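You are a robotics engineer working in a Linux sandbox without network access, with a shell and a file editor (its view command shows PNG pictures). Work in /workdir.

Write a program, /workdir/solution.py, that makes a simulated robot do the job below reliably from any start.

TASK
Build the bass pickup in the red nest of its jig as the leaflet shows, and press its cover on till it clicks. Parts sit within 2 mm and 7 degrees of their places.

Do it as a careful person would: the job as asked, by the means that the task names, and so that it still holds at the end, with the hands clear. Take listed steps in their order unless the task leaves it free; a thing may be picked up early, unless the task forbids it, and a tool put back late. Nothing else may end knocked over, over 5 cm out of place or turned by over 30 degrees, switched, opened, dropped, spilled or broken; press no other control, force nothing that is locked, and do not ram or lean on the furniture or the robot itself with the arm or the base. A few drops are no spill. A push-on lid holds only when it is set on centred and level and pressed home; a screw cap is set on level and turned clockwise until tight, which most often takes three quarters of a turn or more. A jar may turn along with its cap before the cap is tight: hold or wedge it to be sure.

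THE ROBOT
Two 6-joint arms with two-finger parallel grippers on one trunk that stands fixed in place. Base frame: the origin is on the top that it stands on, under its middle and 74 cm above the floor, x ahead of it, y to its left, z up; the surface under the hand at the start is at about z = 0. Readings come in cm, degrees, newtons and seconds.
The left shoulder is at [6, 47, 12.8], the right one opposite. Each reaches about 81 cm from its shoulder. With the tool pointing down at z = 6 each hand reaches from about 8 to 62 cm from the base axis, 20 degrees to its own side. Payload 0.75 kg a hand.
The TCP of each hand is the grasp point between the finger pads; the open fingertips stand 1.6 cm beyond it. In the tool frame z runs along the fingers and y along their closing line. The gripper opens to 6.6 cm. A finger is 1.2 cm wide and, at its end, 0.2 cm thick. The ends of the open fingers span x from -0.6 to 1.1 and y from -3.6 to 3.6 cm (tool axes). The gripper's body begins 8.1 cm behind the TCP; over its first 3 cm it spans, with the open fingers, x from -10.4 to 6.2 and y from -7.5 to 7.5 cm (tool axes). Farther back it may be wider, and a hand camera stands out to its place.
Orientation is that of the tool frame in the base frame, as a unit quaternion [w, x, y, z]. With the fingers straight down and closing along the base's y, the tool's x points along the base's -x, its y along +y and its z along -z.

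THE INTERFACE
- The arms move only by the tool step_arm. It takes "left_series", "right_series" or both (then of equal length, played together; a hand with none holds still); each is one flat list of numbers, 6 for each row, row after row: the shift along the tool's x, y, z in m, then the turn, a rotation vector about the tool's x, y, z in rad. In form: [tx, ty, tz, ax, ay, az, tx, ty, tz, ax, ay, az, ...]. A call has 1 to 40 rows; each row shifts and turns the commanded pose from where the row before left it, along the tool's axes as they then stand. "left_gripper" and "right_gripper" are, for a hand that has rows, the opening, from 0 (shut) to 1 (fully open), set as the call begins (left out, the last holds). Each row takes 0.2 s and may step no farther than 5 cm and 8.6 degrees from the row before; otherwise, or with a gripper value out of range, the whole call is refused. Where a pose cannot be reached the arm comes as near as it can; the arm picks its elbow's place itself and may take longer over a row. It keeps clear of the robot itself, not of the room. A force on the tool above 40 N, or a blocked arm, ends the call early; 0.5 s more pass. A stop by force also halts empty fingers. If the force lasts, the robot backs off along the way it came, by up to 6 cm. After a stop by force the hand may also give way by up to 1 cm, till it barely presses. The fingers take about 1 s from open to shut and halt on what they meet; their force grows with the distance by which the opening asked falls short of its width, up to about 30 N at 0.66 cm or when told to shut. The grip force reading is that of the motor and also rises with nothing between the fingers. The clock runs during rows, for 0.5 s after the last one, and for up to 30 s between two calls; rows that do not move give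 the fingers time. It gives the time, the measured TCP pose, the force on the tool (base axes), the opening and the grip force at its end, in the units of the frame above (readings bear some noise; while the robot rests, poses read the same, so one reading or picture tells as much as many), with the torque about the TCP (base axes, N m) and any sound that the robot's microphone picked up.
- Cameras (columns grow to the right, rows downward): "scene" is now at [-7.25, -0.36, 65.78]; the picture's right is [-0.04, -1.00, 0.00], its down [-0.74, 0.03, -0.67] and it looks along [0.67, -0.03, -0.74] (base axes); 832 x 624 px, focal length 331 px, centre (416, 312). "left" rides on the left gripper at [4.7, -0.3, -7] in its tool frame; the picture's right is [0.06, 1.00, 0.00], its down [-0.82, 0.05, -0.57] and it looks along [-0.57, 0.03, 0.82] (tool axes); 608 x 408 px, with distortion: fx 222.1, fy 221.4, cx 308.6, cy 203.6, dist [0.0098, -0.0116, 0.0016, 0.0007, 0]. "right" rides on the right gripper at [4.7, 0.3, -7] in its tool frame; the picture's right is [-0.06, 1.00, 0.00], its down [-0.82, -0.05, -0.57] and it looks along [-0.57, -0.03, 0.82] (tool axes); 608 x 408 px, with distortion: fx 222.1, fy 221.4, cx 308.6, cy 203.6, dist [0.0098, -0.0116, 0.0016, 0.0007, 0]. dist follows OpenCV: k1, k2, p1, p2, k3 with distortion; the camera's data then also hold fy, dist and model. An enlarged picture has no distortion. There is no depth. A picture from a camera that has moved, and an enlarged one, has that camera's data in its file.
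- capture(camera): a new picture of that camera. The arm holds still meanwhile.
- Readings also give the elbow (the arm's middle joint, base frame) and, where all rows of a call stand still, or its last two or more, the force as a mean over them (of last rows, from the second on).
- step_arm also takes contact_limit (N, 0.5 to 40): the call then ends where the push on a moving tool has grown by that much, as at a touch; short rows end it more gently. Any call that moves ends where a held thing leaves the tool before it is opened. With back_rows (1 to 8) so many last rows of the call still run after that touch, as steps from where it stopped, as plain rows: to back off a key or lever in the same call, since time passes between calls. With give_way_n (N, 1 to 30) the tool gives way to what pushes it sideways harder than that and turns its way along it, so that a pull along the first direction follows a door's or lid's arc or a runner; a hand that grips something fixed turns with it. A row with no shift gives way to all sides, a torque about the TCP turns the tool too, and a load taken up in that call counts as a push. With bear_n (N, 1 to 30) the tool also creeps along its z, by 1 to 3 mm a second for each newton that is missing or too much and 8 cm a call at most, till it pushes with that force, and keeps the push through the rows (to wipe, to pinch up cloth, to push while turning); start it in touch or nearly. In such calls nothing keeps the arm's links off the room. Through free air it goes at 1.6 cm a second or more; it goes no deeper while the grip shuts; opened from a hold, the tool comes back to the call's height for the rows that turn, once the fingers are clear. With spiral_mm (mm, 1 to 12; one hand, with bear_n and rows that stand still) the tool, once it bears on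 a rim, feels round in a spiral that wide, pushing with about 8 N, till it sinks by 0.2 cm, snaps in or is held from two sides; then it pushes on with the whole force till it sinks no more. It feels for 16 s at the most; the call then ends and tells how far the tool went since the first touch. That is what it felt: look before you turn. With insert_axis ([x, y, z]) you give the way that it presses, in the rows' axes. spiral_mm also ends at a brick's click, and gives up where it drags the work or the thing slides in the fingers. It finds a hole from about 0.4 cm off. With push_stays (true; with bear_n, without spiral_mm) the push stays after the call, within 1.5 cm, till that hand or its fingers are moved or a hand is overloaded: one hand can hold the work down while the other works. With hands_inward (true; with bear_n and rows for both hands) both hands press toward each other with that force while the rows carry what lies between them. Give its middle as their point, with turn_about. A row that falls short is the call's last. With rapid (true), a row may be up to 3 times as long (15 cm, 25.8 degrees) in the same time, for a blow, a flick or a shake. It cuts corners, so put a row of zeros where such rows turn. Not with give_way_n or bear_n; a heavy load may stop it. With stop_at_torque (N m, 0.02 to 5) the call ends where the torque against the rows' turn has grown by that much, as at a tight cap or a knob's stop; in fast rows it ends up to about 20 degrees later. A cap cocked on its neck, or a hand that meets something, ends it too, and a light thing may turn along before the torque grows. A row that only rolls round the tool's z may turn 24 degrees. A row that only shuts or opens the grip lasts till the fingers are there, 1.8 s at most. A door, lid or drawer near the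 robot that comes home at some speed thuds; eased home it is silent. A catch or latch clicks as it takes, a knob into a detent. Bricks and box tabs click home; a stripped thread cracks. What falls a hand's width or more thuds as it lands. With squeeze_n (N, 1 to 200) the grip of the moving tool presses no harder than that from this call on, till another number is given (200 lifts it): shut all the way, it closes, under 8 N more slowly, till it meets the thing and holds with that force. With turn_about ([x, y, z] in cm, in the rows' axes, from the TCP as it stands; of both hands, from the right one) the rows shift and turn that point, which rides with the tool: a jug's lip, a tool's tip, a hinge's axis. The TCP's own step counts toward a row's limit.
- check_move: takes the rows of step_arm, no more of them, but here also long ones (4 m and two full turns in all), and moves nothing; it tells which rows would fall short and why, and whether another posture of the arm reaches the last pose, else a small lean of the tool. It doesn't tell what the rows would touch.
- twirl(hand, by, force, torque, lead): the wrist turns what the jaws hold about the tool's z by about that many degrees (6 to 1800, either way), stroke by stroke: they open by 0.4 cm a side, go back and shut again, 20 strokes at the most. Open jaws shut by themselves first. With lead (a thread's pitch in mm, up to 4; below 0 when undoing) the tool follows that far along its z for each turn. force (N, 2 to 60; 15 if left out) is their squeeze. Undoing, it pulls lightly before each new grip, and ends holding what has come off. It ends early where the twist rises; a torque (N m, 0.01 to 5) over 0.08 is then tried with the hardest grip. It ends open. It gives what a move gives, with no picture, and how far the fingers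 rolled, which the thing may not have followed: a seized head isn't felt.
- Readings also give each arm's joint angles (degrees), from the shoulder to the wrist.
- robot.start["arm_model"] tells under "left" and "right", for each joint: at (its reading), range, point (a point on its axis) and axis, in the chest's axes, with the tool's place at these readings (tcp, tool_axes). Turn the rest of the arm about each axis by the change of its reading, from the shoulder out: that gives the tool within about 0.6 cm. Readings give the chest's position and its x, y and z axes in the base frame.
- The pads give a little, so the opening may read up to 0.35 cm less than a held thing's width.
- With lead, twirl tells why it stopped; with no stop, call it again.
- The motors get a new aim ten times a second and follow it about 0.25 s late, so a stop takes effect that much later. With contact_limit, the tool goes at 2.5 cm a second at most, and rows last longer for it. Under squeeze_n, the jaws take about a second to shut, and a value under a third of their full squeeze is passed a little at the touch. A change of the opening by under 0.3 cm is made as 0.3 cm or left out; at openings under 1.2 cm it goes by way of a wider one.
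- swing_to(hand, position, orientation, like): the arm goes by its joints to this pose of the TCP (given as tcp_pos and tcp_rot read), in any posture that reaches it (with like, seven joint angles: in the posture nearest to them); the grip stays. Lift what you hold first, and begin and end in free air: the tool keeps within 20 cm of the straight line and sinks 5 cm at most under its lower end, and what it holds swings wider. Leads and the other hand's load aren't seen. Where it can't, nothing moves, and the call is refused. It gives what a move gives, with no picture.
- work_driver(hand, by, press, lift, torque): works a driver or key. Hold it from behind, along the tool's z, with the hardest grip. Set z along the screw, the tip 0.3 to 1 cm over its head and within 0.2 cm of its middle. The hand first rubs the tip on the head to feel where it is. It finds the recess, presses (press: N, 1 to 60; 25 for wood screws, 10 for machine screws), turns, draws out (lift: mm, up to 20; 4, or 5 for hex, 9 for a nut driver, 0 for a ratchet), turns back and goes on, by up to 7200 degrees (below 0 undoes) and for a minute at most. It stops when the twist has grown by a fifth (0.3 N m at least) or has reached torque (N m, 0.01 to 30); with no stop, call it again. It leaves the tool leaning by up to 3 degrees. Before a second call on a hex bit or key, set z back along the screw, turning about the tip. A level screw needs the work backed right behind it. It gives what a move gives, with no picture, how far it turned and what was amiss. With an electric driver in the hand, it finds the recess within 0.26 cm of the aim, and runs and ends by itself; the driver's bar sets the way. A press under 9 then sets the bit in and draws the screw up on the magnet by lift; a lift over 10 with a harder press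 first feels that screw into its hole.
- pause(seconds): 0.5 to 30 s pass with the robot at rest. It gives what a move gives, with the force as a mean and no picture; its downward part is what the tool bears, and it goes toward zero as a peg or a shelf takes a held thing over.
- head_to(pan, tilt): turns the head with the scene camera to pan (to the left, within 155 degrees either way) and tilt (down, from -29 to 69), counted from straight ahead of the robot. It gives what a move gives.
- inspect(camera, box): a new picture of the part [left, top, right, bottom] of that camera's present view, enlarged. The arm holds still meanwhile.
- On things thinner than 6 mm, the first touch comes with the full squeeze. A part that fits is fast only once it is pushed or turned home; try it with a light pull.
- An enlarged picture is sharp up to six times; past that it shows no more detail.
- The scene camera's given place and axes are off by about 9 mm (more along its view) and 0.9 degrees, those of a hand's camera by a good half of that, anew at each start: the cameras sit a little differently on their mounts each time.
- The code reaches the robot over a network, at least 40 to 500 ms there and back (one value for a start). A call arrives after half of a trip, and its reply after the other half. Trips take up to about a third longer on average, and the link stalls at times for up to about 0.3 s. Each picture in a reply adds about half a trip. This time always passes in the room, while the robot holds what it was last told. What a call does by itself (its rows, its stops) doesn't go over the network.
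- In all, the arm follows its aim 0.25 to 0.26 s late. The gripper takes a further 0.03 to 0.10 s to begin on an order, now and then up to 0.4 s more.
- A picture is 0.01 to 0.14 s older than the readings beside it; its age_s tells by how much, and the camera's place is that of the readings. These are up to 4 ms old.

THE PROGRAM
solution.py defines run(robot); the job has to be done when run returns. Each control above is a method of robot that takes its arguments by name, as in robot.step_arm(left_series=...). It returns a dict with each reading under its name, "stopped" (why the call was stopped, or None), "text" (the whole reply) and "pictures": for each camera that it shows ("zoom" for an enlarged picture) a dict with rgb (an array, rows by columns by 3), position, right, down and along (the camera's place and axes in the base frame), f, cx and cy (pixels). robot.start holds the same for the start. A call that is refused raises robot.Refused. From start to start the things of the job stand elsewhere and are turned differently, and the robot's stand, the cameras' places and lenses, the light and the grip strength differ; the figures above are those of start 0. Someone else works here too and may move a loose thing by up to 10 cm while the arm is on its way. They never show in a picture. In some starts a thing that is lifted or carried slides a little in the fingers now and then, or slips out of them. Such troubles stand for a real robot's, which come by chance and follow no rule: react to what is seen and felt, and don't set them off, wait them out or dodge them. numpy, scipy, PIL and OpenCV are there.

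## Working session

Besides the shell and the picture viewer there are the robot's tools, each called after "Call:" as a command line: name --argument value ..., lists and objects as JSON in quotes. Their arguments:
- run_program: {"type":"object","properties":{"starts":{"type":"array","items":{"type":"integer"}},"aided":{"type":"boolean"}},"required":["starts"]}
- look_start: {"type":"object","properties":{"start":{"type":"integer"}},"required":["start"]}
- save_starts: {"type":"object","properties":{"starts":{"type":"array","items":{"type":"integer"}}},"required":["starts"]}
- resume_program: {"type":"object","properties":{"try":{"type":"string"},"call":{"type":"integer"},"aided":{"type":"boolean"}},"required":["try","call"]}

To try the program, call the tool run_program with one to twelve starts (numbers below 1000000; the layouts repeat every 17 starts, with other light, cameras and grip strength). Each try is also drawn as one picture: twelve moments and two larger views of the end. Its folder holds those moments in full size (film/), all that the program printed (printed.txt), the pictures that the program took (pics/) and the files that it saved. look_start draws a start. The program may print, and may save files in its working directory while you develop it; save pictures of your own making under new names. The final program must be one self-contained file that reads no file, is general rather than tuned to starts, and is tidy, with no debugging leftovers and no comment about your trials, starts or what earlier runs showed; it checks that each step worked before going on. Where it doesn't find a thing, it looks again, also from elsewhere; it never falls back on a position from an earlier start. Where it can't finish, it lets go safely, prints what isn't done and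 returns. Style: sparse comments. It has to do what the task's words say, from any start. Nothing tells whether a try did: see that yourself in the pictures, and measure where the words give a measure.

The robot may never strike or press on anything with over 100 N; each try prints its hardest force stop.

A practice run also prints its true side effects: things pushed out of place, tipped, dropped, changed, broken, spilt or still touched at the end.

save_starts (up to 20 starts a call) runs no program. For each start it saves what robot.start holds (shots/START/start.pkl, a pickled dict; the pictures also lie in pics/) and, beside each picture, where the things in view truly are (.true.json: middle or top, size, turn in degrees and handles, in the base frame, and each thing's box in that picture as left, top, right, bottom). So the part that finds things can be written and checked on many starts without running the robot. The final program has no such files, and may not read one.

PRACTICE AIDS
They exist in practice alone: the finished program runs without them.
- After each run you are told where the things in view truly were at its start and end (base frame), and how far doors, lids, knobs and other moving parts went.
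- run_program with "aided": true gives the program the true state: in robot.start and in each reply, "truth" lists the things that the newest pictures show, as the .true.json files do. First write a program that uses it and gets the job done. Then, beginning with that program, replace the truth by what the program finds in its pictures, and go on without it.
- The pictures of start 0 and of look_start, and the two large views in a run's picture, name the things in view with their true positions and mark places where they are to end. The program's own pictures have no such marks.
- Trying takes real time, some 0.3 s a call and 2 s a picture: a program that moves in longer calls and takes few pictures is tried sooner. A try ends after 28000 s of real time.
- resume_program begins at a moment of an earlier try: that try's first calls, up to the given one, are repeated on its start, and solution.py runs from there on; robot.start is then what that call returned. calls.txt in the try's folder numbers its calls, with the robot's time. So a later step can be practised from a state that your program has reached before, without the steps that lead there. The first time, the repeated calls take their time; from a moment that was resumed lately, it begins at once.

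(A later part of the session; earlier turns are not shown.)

```bash
cd /workdir && ls && ls src && wc -l src/*.py && cat build.py && cat src/a_geom.py src/b_shape.py src/c_models.py
```

```text
ba.py
build.py
c_models_old.py
c_models_param.py
cal.pkl
d1.py
d10.py
d11.py
d12.py
d13.py
d14.py
d15.py
d16.py
d2.py
d3.py
d4.py
d5.py
d6.py
d7.py
d8.py
d9.py
fing.pkl
geo.py
jigfit.pkl
kin.py
ld.py
par.pkl
pics
pl.py
runs
shots
solution.py
src
src_old
start0
sv.py
t1.py
t2.py
t3.py
t4.py
t5.py
t6.py
t7.py
t8.py
t9.py
tl.py
tl.txt
v
vf.py
a_geom.py
b_shape.py
c_models.py
d_vision.py
dev.py
dev2.py
e1.py
e2.py
e3.py
e4.py
e5.py
e6.py
e_kin.py
exp_base.py
f_arm.py
g_rig.py
h_survey.py
i_plan.py
j_job.py
  107 src/a_geom.py
  122 src/b_shape.py
  127 src/c_models.py
  211 src/d_vision.py
   20 src/dev.py
   20 src/dev2.py
   10 src/e1.py
   42 src/e2.py
   35 src/e3.py
   42 src/e4.py
   14 src/e5.py
   12 src/e6.py
   57 src/e_kin.py
   26 src/exp_base.py
  239 src/f_arm.py
   85 src/g_rig.py
  223 src/h_survey.py
  142 src/i_plan.py
  365 src/j_job.py
 1899 total
import glob,sys,re
final=len(sys.argv)>1 and sys.argv[1]=='final'
src=''.join(open(f).read() for f in sorted(glob.glob('/workdir/src/[a-z]_*.py')))
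if final:
    src=''.join(l for l in src.splitlines(True) if not l.rstrip().endswith('#DEV'))
    src=re.sub(r'\n{4,}','\n\n\n',src).rstrip()+'\n'
else:
    src+=open('/workdir/src/dev.py').read()+open('/workdir/src/dev2.py').read()
    for f in sys.argv[1:]: src+=open(f).read()
open('/workdir/solution.py','w').write(src)
compile(src,'solution.py','exec'); print(len(src.splitlines()),'lines')
"""Builds the bass pickup in the red nest of its jig. Lengths are in cm, angles in radians."""
import functools
import itertools

import cv2
import numpy as np
from scipy.spatial.transform import Rotation

DEG = np.pi / 180
UP = np.array([0.0, 0.0, 1.0])
HERE = np.eye(4)
SIDES = (-1, 1)


# ---------------------------------------------------------------- rigid poses

def rot(v):
    return cv2.Rodrigues(np.asarray(v, float))[0]


def rotvec(R):
    return Rotation.from_matrix(R[:3, :3]).as_rotvec()


def about_y(a):
    return np.array([[np.cos(a), 0, np.sin(a)], [0, 1, 0], [-np.sin(a), 0, np.cos(a)]])


def about_z(a):
    return np.array([[np.cos(a), -np.sin(a), 0], [np.sin(a), np.cos(a), 0], [0, 0, 1]])


def pose(p=(0, 0, 0), R=None):
    T = np.eye(4)
    T[:3, 3] = p
    if R is not None:
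        T[:3, :3] = R
    return T


def flat(x, y, z=0.0, yaw=0.0):
    return pose((x, y, z), about_z(yaw))


def inv(T):
    return pose(-T[:3, :3].T @ T[:3, 3], T[:3, :3].T)


def carry(T, P):
    return np.asarray(P, float) @ T[:3, :3].T + T[:3, 3]


def nudge(T, d):
    """Shifts T by d[:3] and turns it by d[3:] about its own origin, both in the outer frame's axes."""
    return pose(T[:3, 3] + d[:3], rot(d[3:]) @ T[:3, :3])


def gap(A, B):
    """The nudge that takes B to A."""
    return np.r_[A[:3, 3] - B[:3, 3], rotvec(A[:3, :3] @ B[:3, :3].T)]


def lever(arm):
    """Turns a nudge about one point into the same motion about a point that lies this far from it."""
    A = np.eye(6)
    A[:3, 3:] = np.cross(np.eye(3), arm).T
    return A


def both(R):
    """The rotation R as it acts on a nudge."""
    return np.kron(np.eye(2), R[:3, :3])


def lifted(T, dz):
    return pose(T[:3, 3] + UP * dz, T[:3, :3])


def yaw_of(T):
    return np.arctan2(T[1, 0], T[0, 0])


def lean_of(T):
    return np.arccos(np.clip(T[2, 2], -1, 1))


def wrap(a, period=2 * np.pi):
    return (a + period / 2) % period - period / 2


def unit(v):
    return v / (np.linalg.norm(v, axis=-1, keepdims=True) + 1e-12)


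def norm(v):
    return float(np.linalg.norm(v))


def ramp(x, low, high):
    return np.clip((x - low) / (high - low), 0, 1)


def spread(xy, z, tilt, yaw):
    """Covariance of a pose from its standard deviations (cm, cm, degrees, degrees)."""
    return np.diag(np.r_[np.ones(2) * xy, z, np.ones(2) * tilt * DEG, yaw * DEG] ** 2)


# ---------------------------------------------------------------- models of the things

class Outline:
    """A rectangle with round corners, which also serves for circles."""

    def __init__(self, length, width, radius=0.0, x=0.0, y=0.0):
        self.half = np.array([length, width]) / 2 - radius
        self.radius = radius
        self.mid = np.array([x, y])

    def distance(self, xy):
        q = np.abs(xy - self.mid) - self.half
        return np.linalg.norm(np.maximum(q, 0), axis=-1) + np.minimum(q.max(-1), 0) - self.radius

    def corners(self, count):
        a = (np.arange(4 * count) + 0.5) * np.pi / 2 / count
        n = np.c_[np.cos(a), np.sin(a)]
        return self.mid + np.sign(n) * self.half + n * self.radius, n

    def samples(self, step):
        P, N = [], []
        if self.radius > 0:
            p, n = self.corners(max(4, round(self.radius * 2.2 / step)))
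            P.append(p)
            N.append(n)
        for k in (0, 1):
            if self.half[k] < 0.02:
                continue
            count = max(4, round(2 * self.half[k] / step))
            end = self.half[k] - (0.06 if self.radius == 0 else step / 2)
            for side in (-1, 1):
                p, n = np.zeros((count, 2)), np.zeros((count, 2))
                p[:, k] = np.linspace(-end, end, count)
                p[:, 1 - k] = side * (self.half[1 - k] + self.radius)
                n[:, 1 - k] = side
                P.append(p + self.mid)
                N.append(n)
        return np.vstack(P), np.vstack(N)


def circle(radius, x=0.0, y=0.0):
    return Outline(2 * radius, 2 * radius, radius, x, y)


class Shape:
    """Sampled edges of a thing and its height map, which tells what it hides. Its origin is under its middle."""
    CELL = 0.025

    def __init__(self, name, length, width, height, step=0.2):
        self.name, self.step = name, step
        self.size = np.array([length, width, height])
        self.P, self.along, self.wall, self.facing = (np.zeros((0, 3)) for _ in range(4))
        self.weight = np.zeros(0)
        self.solids = []
        self.corner = -self.size[:2] / 2 - 0.1
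        axes = [np.arange(c, -c, self.CELL) + self.CELL / 2 for c in self.corner]
        self.grid = np.stack(np.meshgrid(*axes, indexing="ij"), -1)
        self.top = np.full(self.grid.shape[:2], -99.0)

    def add(self, P, along, weight, wall=0.0, facing=0.0):
        self.P = np.vstack([self.P, P])
        self.along = np.vstack([self.along, np.broadcast_to(along, P.shape)])
        self.wall = np.vstack([self.wall, np.broadcast_to(wall, P.shape)])
        self.facing = np.vstack([self.facing, np.broadcast_to(facing, P.shape)])
        self.weight = np.r_[self.weight, np.full(len(P), weight)]

    def edge(self, outline, z, weight=1.0, wall=0.0, keep=None):
        """A level edge; wall is the height of the face that rises from it, which has to be in view."""
        p, n = outline.samples(self.step)
        if keep is not None:
            p, n = p[keep(p)], n[keep(p)]
        if weight > 0:
            self.add(np.c_[p, np.full(len(p), z)], np.c_[-n[:, 1], n[:, 0], np.zeros(len(p))], weight, UP * wall)

    def uprights(self, outline, z0, z1, weight=1.0):
        """Sharp upright edges, or the lines where round walls turn out of view."""
        p, n = outline.corners(9 if outline.radius > 0 else 1)
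        for z in np.linspace(z0 + 0.08, z1 - 0.08, max(2, round((z1 - z0) / self.step))):
            self.add(np.c_[p, np.full(len(p), z)], UP, weight, facing=np.c_[n, np.zeros(len(p))] * (outline.radius > 0))

    def fill(self, outline, z, margin=-0.025):
        self.top[outline.distance(self.grid) < margin] = z

    def block(self, outline, z0, z1, rim=1.0, foot=1.0):
        self.solids.append((outline, z1))
        self.fill(outline, z1)
        self.edge(outline, z1, rim)
        self.edge(outline, z0, foot, z1 - z0)

    def pocket(self, outline, z0, z1, rim=1.0, foot=1.0):
        self.fill(outline, z0, 0.025)
        self.edge(outline, z1, rim)
        self.edge(outline, z0, foot, z1 - z0)

    def distance(self, P):
        """How far points (in this thing's frame) are from its bulk; below zero inside it."""
        return np.min([np.maximum(outline.distance(P[..., :2]), np.abs(P[..., 2] - top / 2) - top / 2)
                       for outline, top in self.solids], 0)

    def hull(self, step=1.0):
        """Points round the foot and the top of each of its solids."""
        rings = [np.vstack([outline.samples(step)[0], outline.corners(1)[0]]) for outline, _ in self.solids]
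        return [np.vstack([np.c_[ring, np.full(len(ring), z)] for z in (0, top)])
                for ring, (_, top) in zip(rings, self.solids)]

    def hides(self, P, eye):
        """Which points (in this thing's frame) it hides from the eye."""
        ray = eye - P
        ray[np.abs(ray) < 1e-9] = 1e-9
        low = (np.r_[self.corner, 0] - P) / ray
        high = (np.r_[-self.corner, self.size[2]] - P) / ray
        enter = np.maximum(np.minimum(low, high).max(1), 0)
        leave = np.minimum(np.maximum(low, high).min(1), 1)
        hidden = np.zeros(len(P), bool)
        i = np.flatnonzero(leave > enter)
        t = enter[i, None] + (leave - enter)[i, None] * np.linspace(0.015, 1, 28) ** 1.4
        Q = P[i, None] + ray[i, None] * t[..., None]
        cell = np.clip(((Q[..., :2] - self.corner) / self.CELL).astype(int), 0, np.array(self.top.shape) - 1)
        hidden[i] = (self.top[cell[..., 0], cell[..., 1]] > Q[..., 2] + 0.01).any(1)
        return hidden


PLATE_TOP, NEST_FLOOR, NEST_TOP = 0.76, 1.38, 1.71
FLANGE, GROOVE_FLOOR, BASE_TOP, PIN_TOP = 0.24, 0.25, 0.55, 1.9
BAR_HEIGHT, COIL_HEIGHT, POLE_HEIGHT, COVER_HEIGHT = 0.9, 1.2, 2.1, 2.3
POLE_RADIUS, ROW, SIDE_GROOVE = 0.475, 1.2, 1.99
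HOLES = (-2.85, -0.95, 0.95, 2.85)


def jig_shape():
    s = Shape("jig", 14.93, 9.1, NEST_TOP, 0.25)
    s.block(Outline(14.93, 9.1, 0.77), 0, PLATE_TOP, foot=0)
    outer, inner, floor = Outline(10.21, 5.99), Outline(9.66, 5.45), Outline(8, 5.4)
    s.fill(outer, NEST_TOP)
    s.fill(inner, NEST_FLOOR, 0.025)
    s.fill(Outline(4.42, 7), PLATE_TOP, 0.025)
    s.fill(floor, NEST_FLOOR)
    for outline, low, high, keep in ((outer, PLATE_TOP, NEST_TOP, lambda p: np.abs(p[:, 0]) > 2.35),
                                     (inner, NEST_FLOOR, NEST_TOP, lambda p: np.abs(p[:, 0]) > 2.35),
                                     (floor, PLATE_TOP, NEST_FLOOR, lambda p: np.abs(p[:, 0]) < 2.0)):
        s.edge(outline, high, keep=keep)
        s.edge(outline, low, 0.6, high - low, keep)
    s.uprights(outer, PLATE_TOP, NEST_TOP)
    s.solids.append((floor, NEST_FLOOR))
    for x in SIDES:
        s.solids.append((Outline(2.9, 6.0, 0, 3.66 * x), NEST_TOP))
        for y in SIDES:
            s.edge(circle(0.36, 6.415 * x, 3.607 * y), PLATE_TOP + 0.03, 0.4)
            s.add(np.array([[2.21 * x, v * y, NEST_TOP] for v in (2.8, 2.86, 2.92)]), [0, 1, 0], 1.0)
    return s


def rack_shape():
    s = Shape("rack", 15.95, 8.45, 1.4, 0.25)
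    s.block(Outline(15.94, 8.44, 0.5), 0, 1.4, rim=0.6, foot=0)
    for x in (-6, -2, 2, 6):
        for y in SIDES:
            s.edge(circle(0.515, x, 2.25 * y), 1.4)
    return s


def rest_shape():
    s = Shape("rest", 6.8, 4.3, 1.0)
    s.block(Outline(5.2, 1.2), 0, 0.2, foot=0)
    for x in SIDES:
        s.block(Outline(0.8, 4.3, 0, 3.0 * x), 0, 1.0, foot=0.6)
    return s


def base_shape():
    s = Shape("base plate", 9.5, 5.28, PIN_TOP)
    s.block(Outline(9.48, 5.26, 1.0), 0, FLANGE, foot=0)
    s.block(Outline(9.0, 4.77, 0.82), FLANGE, BASE_TOP, rim=0.7, foot=0.4)
    s.pocket(Outline(6.69, 1.28), GROOVE_FLOOR, BASE_TOP, foot=0.5)
    for y in SIDES:
        s.pocket(Outline(6.09, 0.575, 0, 0, SIDE_GROOVE * y), GROOVE_FLOOR, BASE_TOP, foot=0.5)
        for x in SIDES:
            pin = circle(0.16, 3.9 * x, ROW * y)
            s.fill(pin, 1.85)
            s.solids.append((pin, PIN_TOP))
            s.uprights(pin, BASE_TOP + 0.2, 1.65, 0.6)
    return s


def bar_shape(name, length, width, height):
    s = Shape(name, length, width, height, 0.12)
    s.block(Outline(length, width), 0, height, foot=0.6)
    s.uprights(Outline(length, width), 0, height, 0.6)
    return s


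def coil_shape():
    s = Shape("coil", 8.8, 2.3, COIL_HEIGHT)
    s.block(Outline(8.79, 2.3, 1.15), 0, COIL_HEIGHT, foot=0.4)
    for x in HOLES:
        s.pocket(circle(0.51, x), 0, COIL_HEIGHT, foot=0)
    for x in SIDES:
        s.pocket(circle(0.195, 3.9 * x), 0, COIL_HEIGHT, rim=0.7, foot=0)
    return s


def pole_shape():
    s = Shape("pole piece", 0.95, 0.95, POLE_HEIGHT, 0.07)
    s.solids.append((circle(POLE_RADIUS), POLE_HEIGHT))
    s.fill(circle(POLE_RADIUS), POLE_HEIGHT - 0.1)
    s.fill(circle(0.39), POLE_HEIGHT)
    s.edge(circle(0.39), POLE_HEIGHT)
    s.edge(circle(POLE_RADIUS), POLE_HEIGHT - 0.115)
    s.edge(circle(POLE_RADIUS), 0.115, 0.6, 1.9)
    s.uprights(circle(POLE_RADIUS), 0.1, POLE_HEIGHT - 0.1, 0.6)
    return s


def cover_shape():
    s = Shape("cover", 9.5, 5.3, COVER_HEIGHT)
    s.block(Outline(9.5, 5.3, 1.04), 0, COVER_HEIGHT, foot=0.5)
    s.uprights(Outline(9.5, 5.3, 1.04), 0, COVER_HEIGHT)
    for x in HOLES:
        for y in SIDES:
            s.pocket(circle(0.515, x, ROW * y), COVER_HEIGHT - 0.14, COVER_HEIGHT, foot=0.6)
    return s


def finger_shape(opening):
    """Silhouette lines of the fingers in the hand's frame: origin between the tips, x to the camera, z up."""
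    s = Shape("fingers", 1, 1, 0.01)
    lines = (((0.5, 0, 0), (-0.5, 0, 0), 0.12, 0.88, 12), ((0.5, 0.154, 0), (0.905, 1.042, 2), 0.03, 1, 24),
             ((-0.5, 0, 0), (-1.176, 0.185, 2), 0.05, 1, 24), ((0.5, 0, 0), (0.5, 0.154, 0), 0.35, 0.65, 3))
    for y in SIDES:
        for a, b, first, last, count in lines:
            a, b = ((np.array(p) + [0, opening / 2 - 0.008, 0]) * [1, y, 1] for p in (a, b))
            s.add(a + (b - a) * np.linspace(first, last, count)[:, None], unit(b - a), 1.0)
    return s


JIG, RACK, REST = jig_shape(), rack_shape(), rest_shape()
BASE, COIL, POLE, COVER = base_shape(), coil_shape(), pole_shape(), cover_shape()
MAGNET = bar_shape("magnet", 6.54, 1.16, BAR_HEIGHT)
SPACER = bar_shape("spacer", 5.98, 0.5, BAR_HEIGHT)



def finger_hulls(opening, heights=(0, 2, 5.5)):
    """Corners of the two fingers at some heights above their tips, in the hand's frame."""
    corners = [[x, opening / 2 + y, z] for z in heights
               for x, y in ((0.5 + 0.2 * z, 0.154 + 0.444 * z), (0.5 + 0.2 * z, 0),
                            (-0.5 - 0.34 * z, 0.09 * z), (-0.5 - 0.34 * z, 0.154 + 0.3 * z))]
    return [np.array(corners) * [1, side, 1] for side in SIDES]
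```

```bash
cd /workdir && cat src/d_vision.py src/e_kin.py
```

```text
# ---------------------------------------------------------------- fitting models to pictures

class View:
    """A picture without distortion, with the pose of its camera."""

    def __init__(self, picture, camera):
        self.rgb = picture["rgb"]
        self.f = picture["f"]
        self.centre = np.array([picture["cx"], picture["cy"]]) - 0.5
        self.size = np.array(self.rgb.shape[1::-1])
        self.camera = camera
        self.light = cv2.GaussianBlur(self.rgb.astype(np.float32) + 40, (0, 0), 0.8)
        self.free = np.ones(self.rgb.shape[:2], bool)
        self.grains = {}

    def project(self, P):
        Q = carry(inv(self.camera), P)
        return self.centre + self.f * Q[..., :2] / np.maximum(Q[..., 2:], 0.5)

    def ray(self, uv):
        xy = (np.asarray(uv) - self.centre) / self.f
        return np.concatenate([xy, np.ones_like(xy[..., :1])], -1) @ self.camera[:3, :3].T

    def on_level(self, uv, z):
        d = self.ray(uv)
        return self.camera[:3, 3] + d * (z - self.camera[2, 3]) / d[..., 2:]

    def shows(self, uv, margin=3):
        inside = ((uv > margin) & (uv < self.size - 1 - margin)).all(-1)
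        u = np.clip(uv, 0, self.size - 1).astype(int)
        return inside & self.free[u[..., 1], u[..., 0]]

    def blot(self, hulls, grow=0):
        """The pixels that convex bodies cover, each given by its corner points."""
        mask = np.zeros(self.free.shape, np.uint8)
        for P in hulls:
            corners = cv2.convexHull(np.round(self.project(P)).astype(np.int32))
            cv2.fillConvexPoly(mask, corners, 1)
            if grow:
                cv2.polylines(mask, [corners], True, 1, 2 * grow)
        return mask > 0

    def sample(self, image, uv):
        uv = uv.astype(np.float32)
        return cv2.remap(image, uv[..., 0], uv[..., 1], cv2.INTER_LINEAR, borderMode=cv2.BORDER_REPLICATE)

    def grain(self, shrink):
        """Edge directions as doubled angles, at a coarser scale."""
        if shrink not in self.grains:
            small = cv2.resize(self.light, None, fx=1 / shrink, fy=1 / shrink, interpolation=cv2.INTER_AREA)
            free = cv2.resize(self.free.astype(np.float32), small.shape[1::-1], interpolation=cv2.INTER_AREA)
            self.grains[shrink] = edge_directions(np.log(small)) * (free > 0.99)[..., None]
        return self.grains[shrink]


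def edge_directions(light):
    gx, gy = cv2.Sobel(light, -1, 1, 0) / 8, cv2.Sobel(light, -1, 0, 1) / 8
    xx, yy, xy = (gx * gx).mean(2), (gy * gy).mean(2), (gx * gy).mean(2)
    return cv2.GaussianBlur(np.dstack([xx - yy, 2 * xy]) / (xx + yy + 0.03 ** 2)[..., None], (0, 0), 0.7)


def visible(view, shape, T, others=()):
    """Indices of the shape's edge samples that the view shows, with other (shape, pose) pairs in the way."""
    eye = carry(inv(T), view.camera[:3, 3])
    sight = eye - shape.P
    level = unit(sight * [1, 1, 0])
    keep = np.abs((shape.facing * level).sum(1)) < 0.088
    across = unit(np.cross(shape.along, sight))
    width = np.abs((shape.wall * across).sum(1)) * view.f / np.linalg.norm(sight, axis=1)
    keep &= (width > 3) | ~shape.wall.any(1)
    keep &= np.abs((unit(sight) * shape.along).sum(1)) < 0.97
    i = np.flatnonzero(keep & view.shows(view.project(carry(T, shape.P))))
    i = i[~shape.hides(shape.P[i], eye)]
    for other, U in others:
        i = i[~other.hides(carry(inv(U) @ T, shape.P[i]), carry(inv(U), view.camera[:3, 3]))]
    return i


def in_sight(view, pieces, T, others):
    """Points, directions and weights of the edge samples that show of a rigid group of (shape, pose) pieces."""
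    placed = [(shape, T @ U) for shape, U in pieces]
    P, along, weight = [], [], []
    for k, (shape, U) in enumerate(pieces):
        i = visible(view, shape, T @ U, [*others, *placed[:k], *placed[k + 1:]])
        P.append(carry(U, shape.P[i]))
        along.append(shape.along[i] @ U[:3, :3].T)
        weight.append(shape.weight[i])
    return np.vstack(P), np.vstack(along), np.concatenate(weight)


def edge_pixels(view, T, P, along):
    uv = view.project(carry(T, P))
    t = unit(view.project(carry(T, P + 0.01 * along)) - uv)
    return uv, np.c_[-t[:, 1], t[:, 0]]


def pixel_motion(view, T, P, n):
    """How far the points' pixels move along n for a nudge of T."""
    P = carry(T, P)
    Q = carry(inv(view.camera), P)
    pull = np.c_[n, -(n * Q[:, :2]).sum(1) / Q[:, 2]] * (view.f / Q[:, 2:]) @ view.camera[:3, :3].T
    return np.c_[pull, np.cross(P - T[:3, 3], pull)]


def nearest_edges(view, uv, n, reach):
    """Offset along n to the best edge near each pixel, and how distinct that edge is (0 to 1)."""
    step = 0.5 if reach < 5 else 1.0
    s = np.arange(-reach - 2 * step, reach + 2.1 * step, step)
    line = uv[:, None] + s[None, :, None] * n[:, None]
    aside = np.c_[n[:, 1], -n[:, 0]][:, None]
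    profile = sum(view.sample(view.light, line + k * aside) for k in (-1.5, 0, 1.5)) / 3
    g = np.sqrt(((profile[:, 2:] - profile[:, :-2]) ** 2).mean(2)) / (2 * step)
    a, b, c = g[:, :-2], g[:, 1:-1], g[:, 2:]
    s = s[2:-2]
    contrast = b / profile[:, 2:-2].mean(2)
    distinct = contrast ** 2 / (contrast ** 2 + 0.018 ** 2) * ((b >= a) & (b > c))
    k = (distinct * contrast ** 0.3 * np.exp(-(s / reach) ** 2 * 1.5)).argmax(1)
    a, b, c, distinct = (m[np.arange(len(k)), k] for m in (a, b, c, distinct))
    offset = s[k] + step * np.clip(0.5 * (a - c) / np.minimum(a - 2 * b + c, -1e-9), -0.5, 0.5)
    return offset, distinct


class Fit:
    """A pose found in a picture. info and pull are what the picture alone tells of it (curvature and slope of its
    likelihood), score is the share of its edges that show, and surprise how far it lies from what was expected."""

    def __init__(self, T, count, score=0.0, info=np.zeros((6, 6)), pull=np.zeros(6), surprise=0.0):
        self.T, self.count, self.score, self.info, self.pull, self.surprise = T, count, score, info, pull, surprise
        self.merit = score * min(1, count / 30) - 0.004 * surprise


def refine(view, pieces, T, prior, doubt, others=(), reaches=(4, 3, 2, 2)):
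    """Fits a rigid group of pieces to the picture's edges, from T on, held by a prior pose and its covariance."""
    hold = np.linalg.inv(doubt)
    for turn, reach in enumerate(reaches):
        if turn % 2 == 0:
            P, along, weight = in_sight(view, pieces, T, others)
        if len(P) < 12:
            return Fit(T, len(P))
        uv, n = edge_pixels(view, T, P, along)
        offset, distinct = nearest_edges(view, uv, n, reach)
        J = pixel_motion(view, T, P, n)
        # Neighbouring samples share their errors, so many tell little more than few.
        noise = (0.3 * reach) ** 2 * max(1.0, len(P) / 60)
        d, miss = np.zeros(6), gap(prior, T)
        for _ in range(4):
            w = weight * distinct / (1 + ((offset - J @ d) / (0.3 * reach)) ** 2) / noise
            info = (J * w[:, None]).T @ J
            d = np.linalg.solve(info + hold, J.T @ (w * offset) + hold @ miss)
        T = nudge(T, d)
    left, miss = offset - J @ d, gap(prior, T)
    score = (weight * distinct * np.exp(-left ** 2)).sum() / weight.sum()
    return Fit(T, len(P), score, info, J.T @ (w * left), miss @ hold @ miss)


def variants(J, n, doubt, step, most=110):
    """Nudges that cover the ways in which a thing's outline may differ from the expected one, other than by a shift."""
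    root = np.linalg.cholesky(doubt)
    bent = J @ root
    bent -= n @ np.linalg.lstsq(n, bent, rcond=None)[0]
    _, size, ways = np.linalg.svd(bent / np.sqrt(len(n)), full_matrices=False)
    while True:
        strides = step / np.maximum(size, 1e-6)
        grid = np.array(list(itertools.product(*(np.arange(-int(2.5 / s), int(2.5 / s) + 1) * s for s in strides))))
        grid = grid[np.linalg.norm(grid, axis=1) < 2.7]
        if len(grid) <= most:
            return grid @ ways @ root.T
        step *= 1.2


def locate(view, pieces, prior, doubt, others=(), tries=3):
    """Searches the range that the prior leaves open, then refines the best few matches."""
    P, along, weight = in_sight(view, pieces, prior, others)
    if len(P) < 12:
        return Fit(prior, len(P))
    P, along, weight = (a[::len(P) // 200 + 1] for a in (P, along, weight))
    uv, n = edge_pixels(view, prior, P, along)
    shifts = np.vstack([pixel_motion(view, prior, P, np.tile(axis, (len(P), 1))).mean(0) for axis in np.eye(2)])
    wander = np.sqrt(np.linalg.eigvalsh(shifts @ doubt @ shifts.T)[-1])
    shrink = int(np.clip(round(min(np.ptp(uv, axis=0).max() / 45, wander / 4)), 1, 6))
    reach = int(np.clip(2.7 * wander / shrink, 3, 70))
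    grain = cv2.copyMakeBorder(view.grain(shrink), *[reach + 1] * 4, cv2.BORDER_CONSTANT, value=0)
    across, down = cv2.split(grain)
    span = np.arange(-reach, reach + 1) ** 2
    far = (span[:, None] + span[None]) / reach ** 2
    hold, found = np.linalg.inv(doubt), []
    for d in variants(pixel_motion(view, prior, P, n), n, doubt, 1.3 * shrink):
        T = nudge(prior, d)
        moved, m = edge_pixels(view, T, P, along)
        moved += (uv - moved).mean(0)
        cells = np.clip(((moved + 0.5) / shrink).astype(int) + 1, 0, np.array(across.shape[::-1]) - len(far))
        total = np.zeros(far.shape, np.float32)
        for (u, v), (a, b), w in zip(cells.tolist(), m.tolist(), weight.tolist()):
            window = np.s_[v:v + len(far), u:u + len(far)]
            total += across[window] * (w * (a * a - b * b)) + down[window] * (w * 2 * a * b)
        total = total / weight.sum() - 0.04 * far - 0.002 * d @ hold @ d
        for _ in range(2):
            v, u = np.unravel_index(total.argmax(), total.shape)
            found.append((total[v, u], T, moved + np.array([u - reach, v - reach]) * shrink))
            total[max(v - 2, 0):v + 3, max(u - 2, 0):u + 3] = -1
    fits = []
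    for _, T, goal in sorted(found, key=lambda item: -item[0])[:tries]:
        for _ in range(3):
            uv, n = edge_pixels(view, T, P, along)
            J = pixel_motion(view, T, P, n) * 5 / shrink / np.sqrt(len(P))
            miss = ((goal - uv) * n).sum(1) * 5 / shrink / np.sqrt(len(P))
            T = nudge(T, np.linalg.solve(J.T @ J + hold, J.T @ miss + hold @ gap(prior, T)))
        wide = (2 + 2 * shrink, 2 + shrink, 3, 3, 2, 2)
        fits.append(refine(view, pieces, T, prior, doubt, others, wide))
    return max(fits, key=lambda fit: fit.merit)


# ---------------------------------------------------------------- the arms

class Chain:
    """An arm's kinematics. Joints: azimuth, upper arm from upright, elbow, forearm roll, wrist pitch, twist."""
    JOINTS = [0, 1, 3, 4, 5, 6]
    ROUNDING = np.r_[[0.004] * 3, [0.035 * DEG] * 9]

    def __init__(self, start, side):
        model = start["arm_model"][side]
        points = np.array([*model["point"], model["tcp"]]) + np.round(start["chest position"], 1)
        self.side, self.shoulder = side, points[1]
        self.upper, self.fore, self.hand = (norm(points[a] - points[b]) for a, b in ((1, 3), (3, 5), (5, 7)))
        q = self.inverse(pose(points[7], np.transpose(model["tool_axes"])))
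        self.sense = np.sign((self.forward(q, True)[1][3:].T * np.array(model["axis"])[self.JOINTS]).sum(1)) * DEG
        self.zero = q - self.sense * np.array(model["at"])[self.JOINTS]

    def reading(self, reply):
        """The joint angles that best fit all the rounded readings."""
        q = self.zero + self.sense * np.array(reply[self.side + "_joint angles"])[self.JOINTS]
        w, x, y, z = reply[self.side + "_tcp_rot"]
        T, J = self.forward(q, True)
        miss = gap(pose(reply[self.side + "_tcp_pos"], Rotation.from_quat([x, y, z, w]).as_matrix()), T)
        A, b = np.vstack([J, np.eye(6)]) / self.ROUNDING[:, None], np.r_[miss, np.zeros(6)] / self.ROUNDING
        return q + np.linalg.lstsq(A, b, rcond=None)[0]

    def forward(self, q, jacobian=False):
        turned = about_z(q[0])
        elbow = self.shoulder + self.upper * turned @ about_y(q[1])[:, 2]
        forearm = turned @ about_y(q[1] + q[2])
        wrist = elbow + self.fore * forearm[:, 2]
        bent = forearm @ about_z(q[3]) @ about_y(q[4])
        T = pose(wrist + self.hand * bent[:, 2], bent @ about_z(q[5]))
        if not jacobian:
            return T
        axes = np.array([UP, turned[:, 1], turned[:, 1], forearm[:, 2], bent[:, 1], bent[:, 2]])
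        levers = T[:3, 3] - np.array([self.shoulder, self.shoulder, elbow, wrist, wrist, wrist])
        return T, np.c_[np.cross(axes, levers), axes].T

    def inverse(self, T):
        w = T[:3, 3] - self.hand * T[:3, 2] - self.shoulder
        bend = np.arccos(np.clip((w @ w - self.upper ** 2 - self.fore ** 2) / (2 * self.upper * self.fore), -1, 1))
        fold = np.arctan2(self.fore * np.sin(bend), self.upper + self.fore * np.cos(bend))
        azimuth, lean = np.arctan2(w[1], w[0]), np.arctan2(np.hypot(w[0], w[1]), w[2]) - fold
        R = (about_z(azimuth) @ about_y(lean + bend)).T @ T[:3, :3]
        return np.array([azimuth, lean, bend, np.arctan2(R[1, 2], R[0, 2]), np.arccos(np.clip(R[2, 2], -1, 1)),
                         np.arctan2(R[2, 1], -R[2, 0])])


def rows_between(A, B):
    """Rows from A to B, rounded as the robot rounds them, and the pose at which they end."""
    rows = []
    for left in range(int(max(norm(B[:3, 3] - A[:3, 3]) / 4.8, norm(gap(B, A)[3:]) / (8.3 * DEG))) + 1, 0, -1):
        rest = inv(A) @ B
        rows.append(np.round(np.r_[rest[:3, 3] / 100, rotvec(rest)] / left, 4))
        A = A @ pose(rows[-1][:3] * 100, rot(rows[-1][3:]))
    return rows, A
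```

```bash
cd /workdir && cat src/f_arm.py src/g_rig.py
```

```text
# The hand's frame has its origin between the fingertips, x toward the camera and z up the fingers.
HAND = pose((0.35, 0, 1.6), np.diag([1.0, -1, -1]))
WIDEST = 6.6
JOINT_LOW, JOINT_HIGH = np.array([[-110, -60, 22, -100, 18, -166], [110, 77, 160, 100, 120, 166]]) * DEG
SLACK = np.array([0.14, 0.55, 0.36, 0.14, 0.22, 0.18]) * DEG
STIFFNESS = np.array([43, 265, 227, 10, 37, 10]) * 100.0
JOINT_SETS = np.array(list(itertools.product((False, True), repeat=6)))[1:]


class Trouble(Exception):
    """A step went wrong; the job can go on after a fresh look."""


def camera_pose(picture):
    U, _, V = np.linalg.svd(np.c_[picture["right"], picture["down"], picture["along"]])
    return pose(picture["position"], U @ V)


def limits(xy, z, tilt, yaw):
    return np.sqrt(np.diag(spread(xy, z, tilt, yaw)))


WANDER = limits(0.05, 0.05, 0.1, 0.1)
STAY = [0]  #DEV


class Arm:
    """Moves a hand to true poses. Friction gives each joint a dead band, whose middle and width are tracked."""

    def __init__(self, robot, side):
        self.robot, self.side = robot, side
        self.chain = Chain(robot.start, side)
        self.read(robot.start)
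        self.command = self.chain.forward(self.q)
        self.lens = robot.start["pictures"][side]
        self.mount = inv(self.command @ HAND) @ camera_pose(self.lens)
        # Errors of the readings: six of the joints, six of the camera on the hand, three of the shoulder's place.
        self.errors = np.zeros(15)
        self.doubt = np.diag(np.r_[np.array([1.5, 1.2, 1.2, 4, 2.5, 4]) * DEG, limits(0.6, 0.6, 0.6, 0.6), [0.1] * 3] ** 2)
        # Per joint: lasting and passing shift of the dead band's middle, and its half width.
        self.band = np.c_[np.zeros((6, 2)), SLACK]
        self.band_doubt = np.array([np.diag([0.3 * s, 0, 0.25 * s]) ** 2 for s in SLACK])
        self.adrift = True

    def read(self, reply):
        self.reply = reply
        self.q = self.chain.reading(reply)
        self.width = reply[self.side + "_width"]

    def hand(self, q=None):
        T = self.chain.forward((self.q if q is None else q) + self.errors[:6]) @ HAND
        return pose(T[:3, 3] + self.errors[12:], T[:3, :3])

    def camera(self, q):
        return self.hand(q) @ nudge(HERE, self.errors[6:12]) @ self.mount

    def jacobian(self, q, point):
        T, J = self.chain.forward(q + self.errors[:6], True)
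        return lever(point - T[:3, 3]) @ J

    def sensitivity(self, q, point):
        """How a pose that the camera sees at this point changes with the errors."""
        H = self.hand(q)
        return np.c_[self.jacobian(q, point), lever(point - H[:3, 3]) @ both(H), np.eye(6, 3)]

    def joints_for(self, H):
        q = self.chain.inverse(pose(H[:3, 3] - self.errors[12:], H[:3, :3]) @ inv(HAND)) - self.errors[:6]
        q[5] = wrap(q[5])
        return q

    def strain(self, H):
        """A small cost for a posture near the joints' limits, and an infinite one beyond them."""
        q = self.joints_for(H)
        spare = np.minimum(q - JOINT_LOW, JOINT_HIGH - q) - np.array([0, 1, 3, 5, 3, 5]) * DEG
        return np.inf if spare.min() < 0 else 0.3 * np.exp(-spare / (8 * DEG)).sum()

    def within_reach(self, H):
        """The pose, leant outward as far as is needed to reach it."""
        across = unit(np.cross(H[:3, 3] - self.chain.shoulder, UP))
        for _ in range(40):
            if self.joints_for(H)[2] > JOINT_LOW[2]:
                break
            H = nudge(H, np.r_[0, 0, 0, across * DEG])
        return H

    def aim(self, q, way):
        """The joint commands that hold q, or with way = 1 or -1 put a joint on the brink of moving that way."""
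        out = self.chain.upper * np.sin(q[1]), self.chain.fore * np.sin(q[1] + q[2])
        sag = np.array([0, 0.032 * out[0] + 0.024 * out[1], 0.007 * out[1], 0, 0, 0]) * DEG
        return q - sag + self.band[:, 0] + self.band[:, 1] + way * (self.band[:, 2] + sag * [0, 0.42, 0, 0, 0, 0])

    def jitter(self):
        """How far each joint ends from its aim, as a rule."""
        return np.linalg.norm(np.linalg.solve(self.chain.forward(self.q, True)[1], np.diag(WANDER)), axis=1)

    def play(self, aims, **options):
        rows = []
        for q in aims:
            more, self.command = rows_between(self.command, self.chain.forward(q))
            rows += more
        for first in range(0, len(rows), 40):
            series = np.ravel(rows[first:first + 40]).tolist()
            self.read(self.robot.step_arm(**{self.side + "_series": series}, **options))
            if self.reply["stopped"]:
                self.command, self.adrift = self.chain.forward(self.aim(self.q, 0)), True
                raise Trouble(self.reply["stopped"])

    def anchor(self):
        """In free air: makes the robot's commanded pose the one that is kept here."""
        self.command = self.chain.forward(self.aim(self.q, 0))
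        x, y, z, w = Rotation.from_matrix(self.command[:3, :3]).as_quat().tolist()
        try:
            self.read(self.robot.swing_to(hand=self.side, position=self.command[:3, 3].tolist(), orientation=[w, x, y, z],
                                          like=self.reply[self.side + "_joint angles"]))
            self.adrift = False
        except self.robot.Refused:
            trace("anchor refused")  #DEV
            pass

    def drive(self, path, free=True, **options):
        """Runs through joint readings. A move in free air also tells where the dead bands lie."""
        aims, way, start = [], np.zeros(6), self.q
        for before, q in zip([start, *path], path):
            turn = np.where(np.abs(q - before) > 0.01 * DEG, np.sign(q - before), way)
            if ((turn != way) & (np.abs(q - before) > 0.15 * DEG)).any():
                aims.append(self.aim(before, turn))
            aims.append(self.aim(q, way := turn))
        lead = aims[-1]
        self.play(aims + [lead] * (2 + (len(path) > 1)) + [self.aim(path[-1], 0)] if not STAY[0] or len(path) > 1 else [lead, lead], **options)
        note("drive", side=self.side, start=start, goal=path[-1], way=way, lead=lead, end=self.q, band=self.band.copy(), n=len(path), free=free)  #DEV
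        if free:
            self.learn(start, path[-1], way, lead)

    def learn(self, start, goal, way, lead):
        travel, jitter = min(3 * np.abs(goal - start)[:3].max(), 1), self.jitter()
        fade = np.array([1, 0.7 - 0.5 * travel, 1])
        misses = lead - self.aim(self.q, way) + self.band[:, 1] * (1 - fade[1])
        self.band *= fade
        for j in range(6):
            P = self.band_doubt[j] * np.outer(fade, fade)
            P += np.diag([(0.03 + 0.1 * travel) * SLACK[j], np.sqrt(1 - fade[1] ** 2) * jitter[j], 0.01 * SLACK[j]]) ** 2
            if way[j]:
                h = np.array([1, 1, way[j]])
                stuck = (self.q[j] - start[j]) * way[j] < 0.2 * jitter[j]
                miss = misses[j] + way[j] * 0.6 * jitter[j] * stuck
                gain = P @ h / (h @ P @ h + (0.5 * jitter[j]) ** 2)
                self.band[j] += gain * np.clip(miss, -3 * jitter[j], 3 * jitter[j])
                P -= np.outer(gain, h @ P)
            self.band_doubt[j] = P

    def line(self, a, b, pace=2.5):
        A, B = self.chain.forward(a), self.chain.forward(b)
        count = int(max(norm(B[:3, 3] - A[:3, 3]) / pace, np.abs(b - a).max() / (2.8 * pace * DEG))) + 1
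        path = []
        for t in np.arange(1, count) / count:
            T = A + t * (B - A)
            T[:3, 2] = unit(T[:3, 2])
            path.append(np.r_[self.chain.inverse(T)[:5], a[5] + t * (b[5] - a[5])])
        return path + [b]

    def route(self, goals, pace=2.5):
        path = [self.q]
        for H in goals:
            path += self.line(path[-1], self.joints_for(self.within_reach(H)), pace)
        return path[1:]

    def go(self, *goals, pace=2.5, opening=None):
        """Along straight lines through free air."""
        path = self.route(goals, pace)
        self.drive(path, **({} if opening is None else {self.side + "_gripper": min(opening / WIDEST, 1.0)}))
        if np.abs(self.q - path[-1]).max() > 3.5 * DEG:
            trace("short", np.degrees(self.q - path[-1]))  #DEV
            self.command, self.adrift = self.chain.forward(self.aim(self.q, 0)), True
            raise Trouble("the arm fell short")

    def miss(self, T, U, tolerance):
        """How far the point U of the hand is from T, in tolerances."""
        return gap(T, self.hand() @ U) / tolerance

    def correct(self, T, U, tolerance, free=True):
        """One small move of the point U toward T, with as few joints as will do, since each adds its jitter."""
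        miss = self.miss(T, U, tolerance)
        J = self.jacobian(self.q, (self.hand() @ U)[:3, 3]) / tolerance[:, None]
        options, jitter = [], 0.7 * self.jitter()
        for used in JOINT_SETS:
            step = np.zeros(6)
            step[used] = np.linalg.solve(J[:, used].T @ J[:, used] + np.eye(used.sum()) * 300, J[:, used].T @ miss)
            options.append((norm(miss - J @ step) ** 2 + norm(J * jitter * used) ** 2, step))
        self.drive([self.q + min(options, key=lambda option: option[0])[1]], free)

    def trim(self, T, tolerance, U=HERE, tries=8):
        for k in range(tries):
            if norm(self.miss(T, U, tolerance)) < 1 + 0.08 * k:
                break
            self.correct(T, U, tolerance)
        trace("  trim", k, self.miss(T, U, tolerance) * tolerance * [10, 10, 10, 57, 57, 57], level=2)  #DEV

    def sink(self, T, U=HERE, guided=True, stride=0.35):
        """Lowers the point U to the height of T in light steps, and tells how much is left where it is held up.
        Unless guided, it leaves sideways motion to whatever the hand slides into."""
        stalls = 0
        for _ in range(int(((self.hand() @ U)[2, 3] - T[2, 3]) / stride * 2) + 4):
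            now = self.hand() @ U
            left = now[2, 3] - T[2, 3]
            if left < 0.04 or stalls == 2:
                break
            step = min(left, stride)
            goal = lifted(T, left - step) if guided else lifted(now, -step)
            self.correct(goal, U, limits(0.035, 0.05, 0.8, 0.4), free=False)
            gone = now[2, 3] - (self.hand() @ U)[2, 3]
            stalls = stalls + 1 if gone < 0.25 * step else 0
            trace("  sink", step, gone, gap(self.hand() @ U, T)[:2] * 10, level=2)  #DEV
        return (self.hand() @ U)[2, 3] - T[2, 3]

    def grip(self, opening, force=15):
        self.play([self.aim(self.q, 0)] * 7, squeeze_n=force, **{self.side + "_gripper": min(opening / WIDEST, 1.0)})

    def push(self, force):
        """Presses straight down with about this many newtons."""
        torque = self.jacobian(self.q, self.hand()[:3, 3])[2] * -force
        way = np.sign(torque) * [0, 1, 1, 0, 0, 0]
        start, end = self.aim(self.q, way), self.aim(self.q, way) + torque / STIFFNESS
        self.play([start + t * (end - start) for t in (0, 0.2, 0.4, 0.6, 0.8, 1, 1, 1, 1)])

    def look(self, points, margin=25, least=170):
        """An enlarged picture of these points, with the fingers masked."""
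        eye = carry(inv(self.camera(self.q)), points)
        uv = eye[:, :2] / np.maximum(eye[:, 2:], 1) * self.lens["f"] + [self.lens["cx"], self.lens["cy"]]
        size = np.array(self.lens["rgb"].shape[1::-1])
        low, high = np.clip(uv.min(0) - margin, 0, size), np.clip(uv.max(0) + margin, 0, size)
        span = size * np.clip(((high - low) / size).max(), least / size[0], 1)
        low = np.clip((low + high - span) / 2, 0, size - span)
        box = np.r_[low, low + span].astype(int).tolist()
        view = View(self.robot.inspect(camera=self.side, box=box)["pictures"]["zoom"], self.camera(self.q))
        view.free = ~view.blot([carry(self.hand(), P) for P in finger_hulls(self.width)], 4)
        note("look", side=self.side, q=self.q, camera=view.camera, hand=self.hand(), width=self.width)  #DEV
        return view


# ---------------------------------------------------------------- calibration from what the cameras see

class Head:
    """The scene camera, whose given pose has six errors."""

    def __init__(self):
        self.errors, self.doubt = np.zeros(6), spread(1.0, 1.0, 1.0, 1.0)

    def camera(self, given):
        return nudge(given, self.errors)

    def sensitivity(self, given, point):
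        return lever(point - given[:3, 3])


class Thing:
    """Something that stands still: its pose, and what was believed of it before the cameras measured it."""

    def __init__(self, shape, T, doubt):
        self.shape, self.T, self.prior, self.doubt = shape, T, T, doubt


class Rig:
    """Finds the errors of the arms and cameras, and the poses of things, that best explain all sightings."""
    FLOOR = spread(0.025, 0.03, 0.2, 0.08)

    def __init__(self, eyes):
        self.eyes, self.things, self.sightings = eyes, [], []
        self.slots, self.size = {}, 0
        for eye in eyes:
            self.enter(eye, len(eye.errors))
        self.solve()

    def enter(self, item, count):
        self.slots[item] = np.arange(self.size, self.size + count)
        self.size += count

    def doubt(self, eye, state, thing):
        """Covariance of the thing's pose as this eye will see it."""
        J, slots = eye.sensitivity(state, thing.T[:3, 3]), self.slots[eye]
        if thing in self.slots:
            J, slots = np.c_[J, -np.eye(6)], np.r_[slots, self.slots[thing]]
        own = 0 if thing in self.slots else thing.doubt
        return J @ self.covariance[np.ix_(slots, slots)] @ J.T + own + 4 * self.FLOOR

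    def add(self, eye, state, view, thing, fit):
        """Takes in a sighting, and gives the thing's pose with the errors that are peculiar to this sighting."""
        if thing not in self.slots:
            self.enter(thing, 6)
            self.things.append(thing)
        soften = np.linalg.inv(np.eye(6) + fit.info @ self.FLOOR)
        local = both(view.camera).T
        self.sightings.append((eye, state, thing, inv(view.camera) @ fit.T,
                               local @ soften @ fit.info @ local.T, local @ soften @ fit.pull))
        for robust in (False, True, True):
            self.solve(robust)
        camera = eye.camera(state)
        force = fit.info @ gap(camera @ inv(view.camera) @ fit.T, thing.T) + fit.pull
        return nudge(thing.T, np.linalg.solve(fit.info + np.linalg.inv(2 * self.FLOOR), force))

    def solve(self, robust=False):
        A, b = np.zeros((self.size, self.size)), np.zeros(self.size)
        for item, slots in self.slots.items():
            hold = np.linalg.inv(item.doubt)
            A[np.ix_(slots, slots)] += hold
            b[slots] += hold @ (-item.errors if item in self.eyes else gap(item.prior, item.T))
        for eye, state, thing, seen, info, pull in self.sightings:
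            camera = eye.camera(state)
            T, R = camera @ seen, both(camera)
            info = R @ info @ R.T
            force = info @ gap(T, thing.T) + R @ pull
            misfit = force @ np.linalg.solve(info + np.eye(6), force)
            weight = 1 / (1 + misfit / 15) if robust else 1.0
            J = np.c_[-eye.sensitivity(state, T[:3, 3]), np.eye(6)]
            slots = np.r_[self.slots[eye], self.slots[thing]]
            A[np.ix_(slots, slots)] += weight * J.T @ info @ J
            b[slots] += weight * J.T @ force
        self.covariance = np.linalg.inv(A)
        step = self.covariance @ b
        for eye in self.eyes:
            eye.errors = eye.errors + step[self.slots[eye]]
        for thing in self.things:
            thing.T = nudge(thing.T, step[self.slots[thing]])
```

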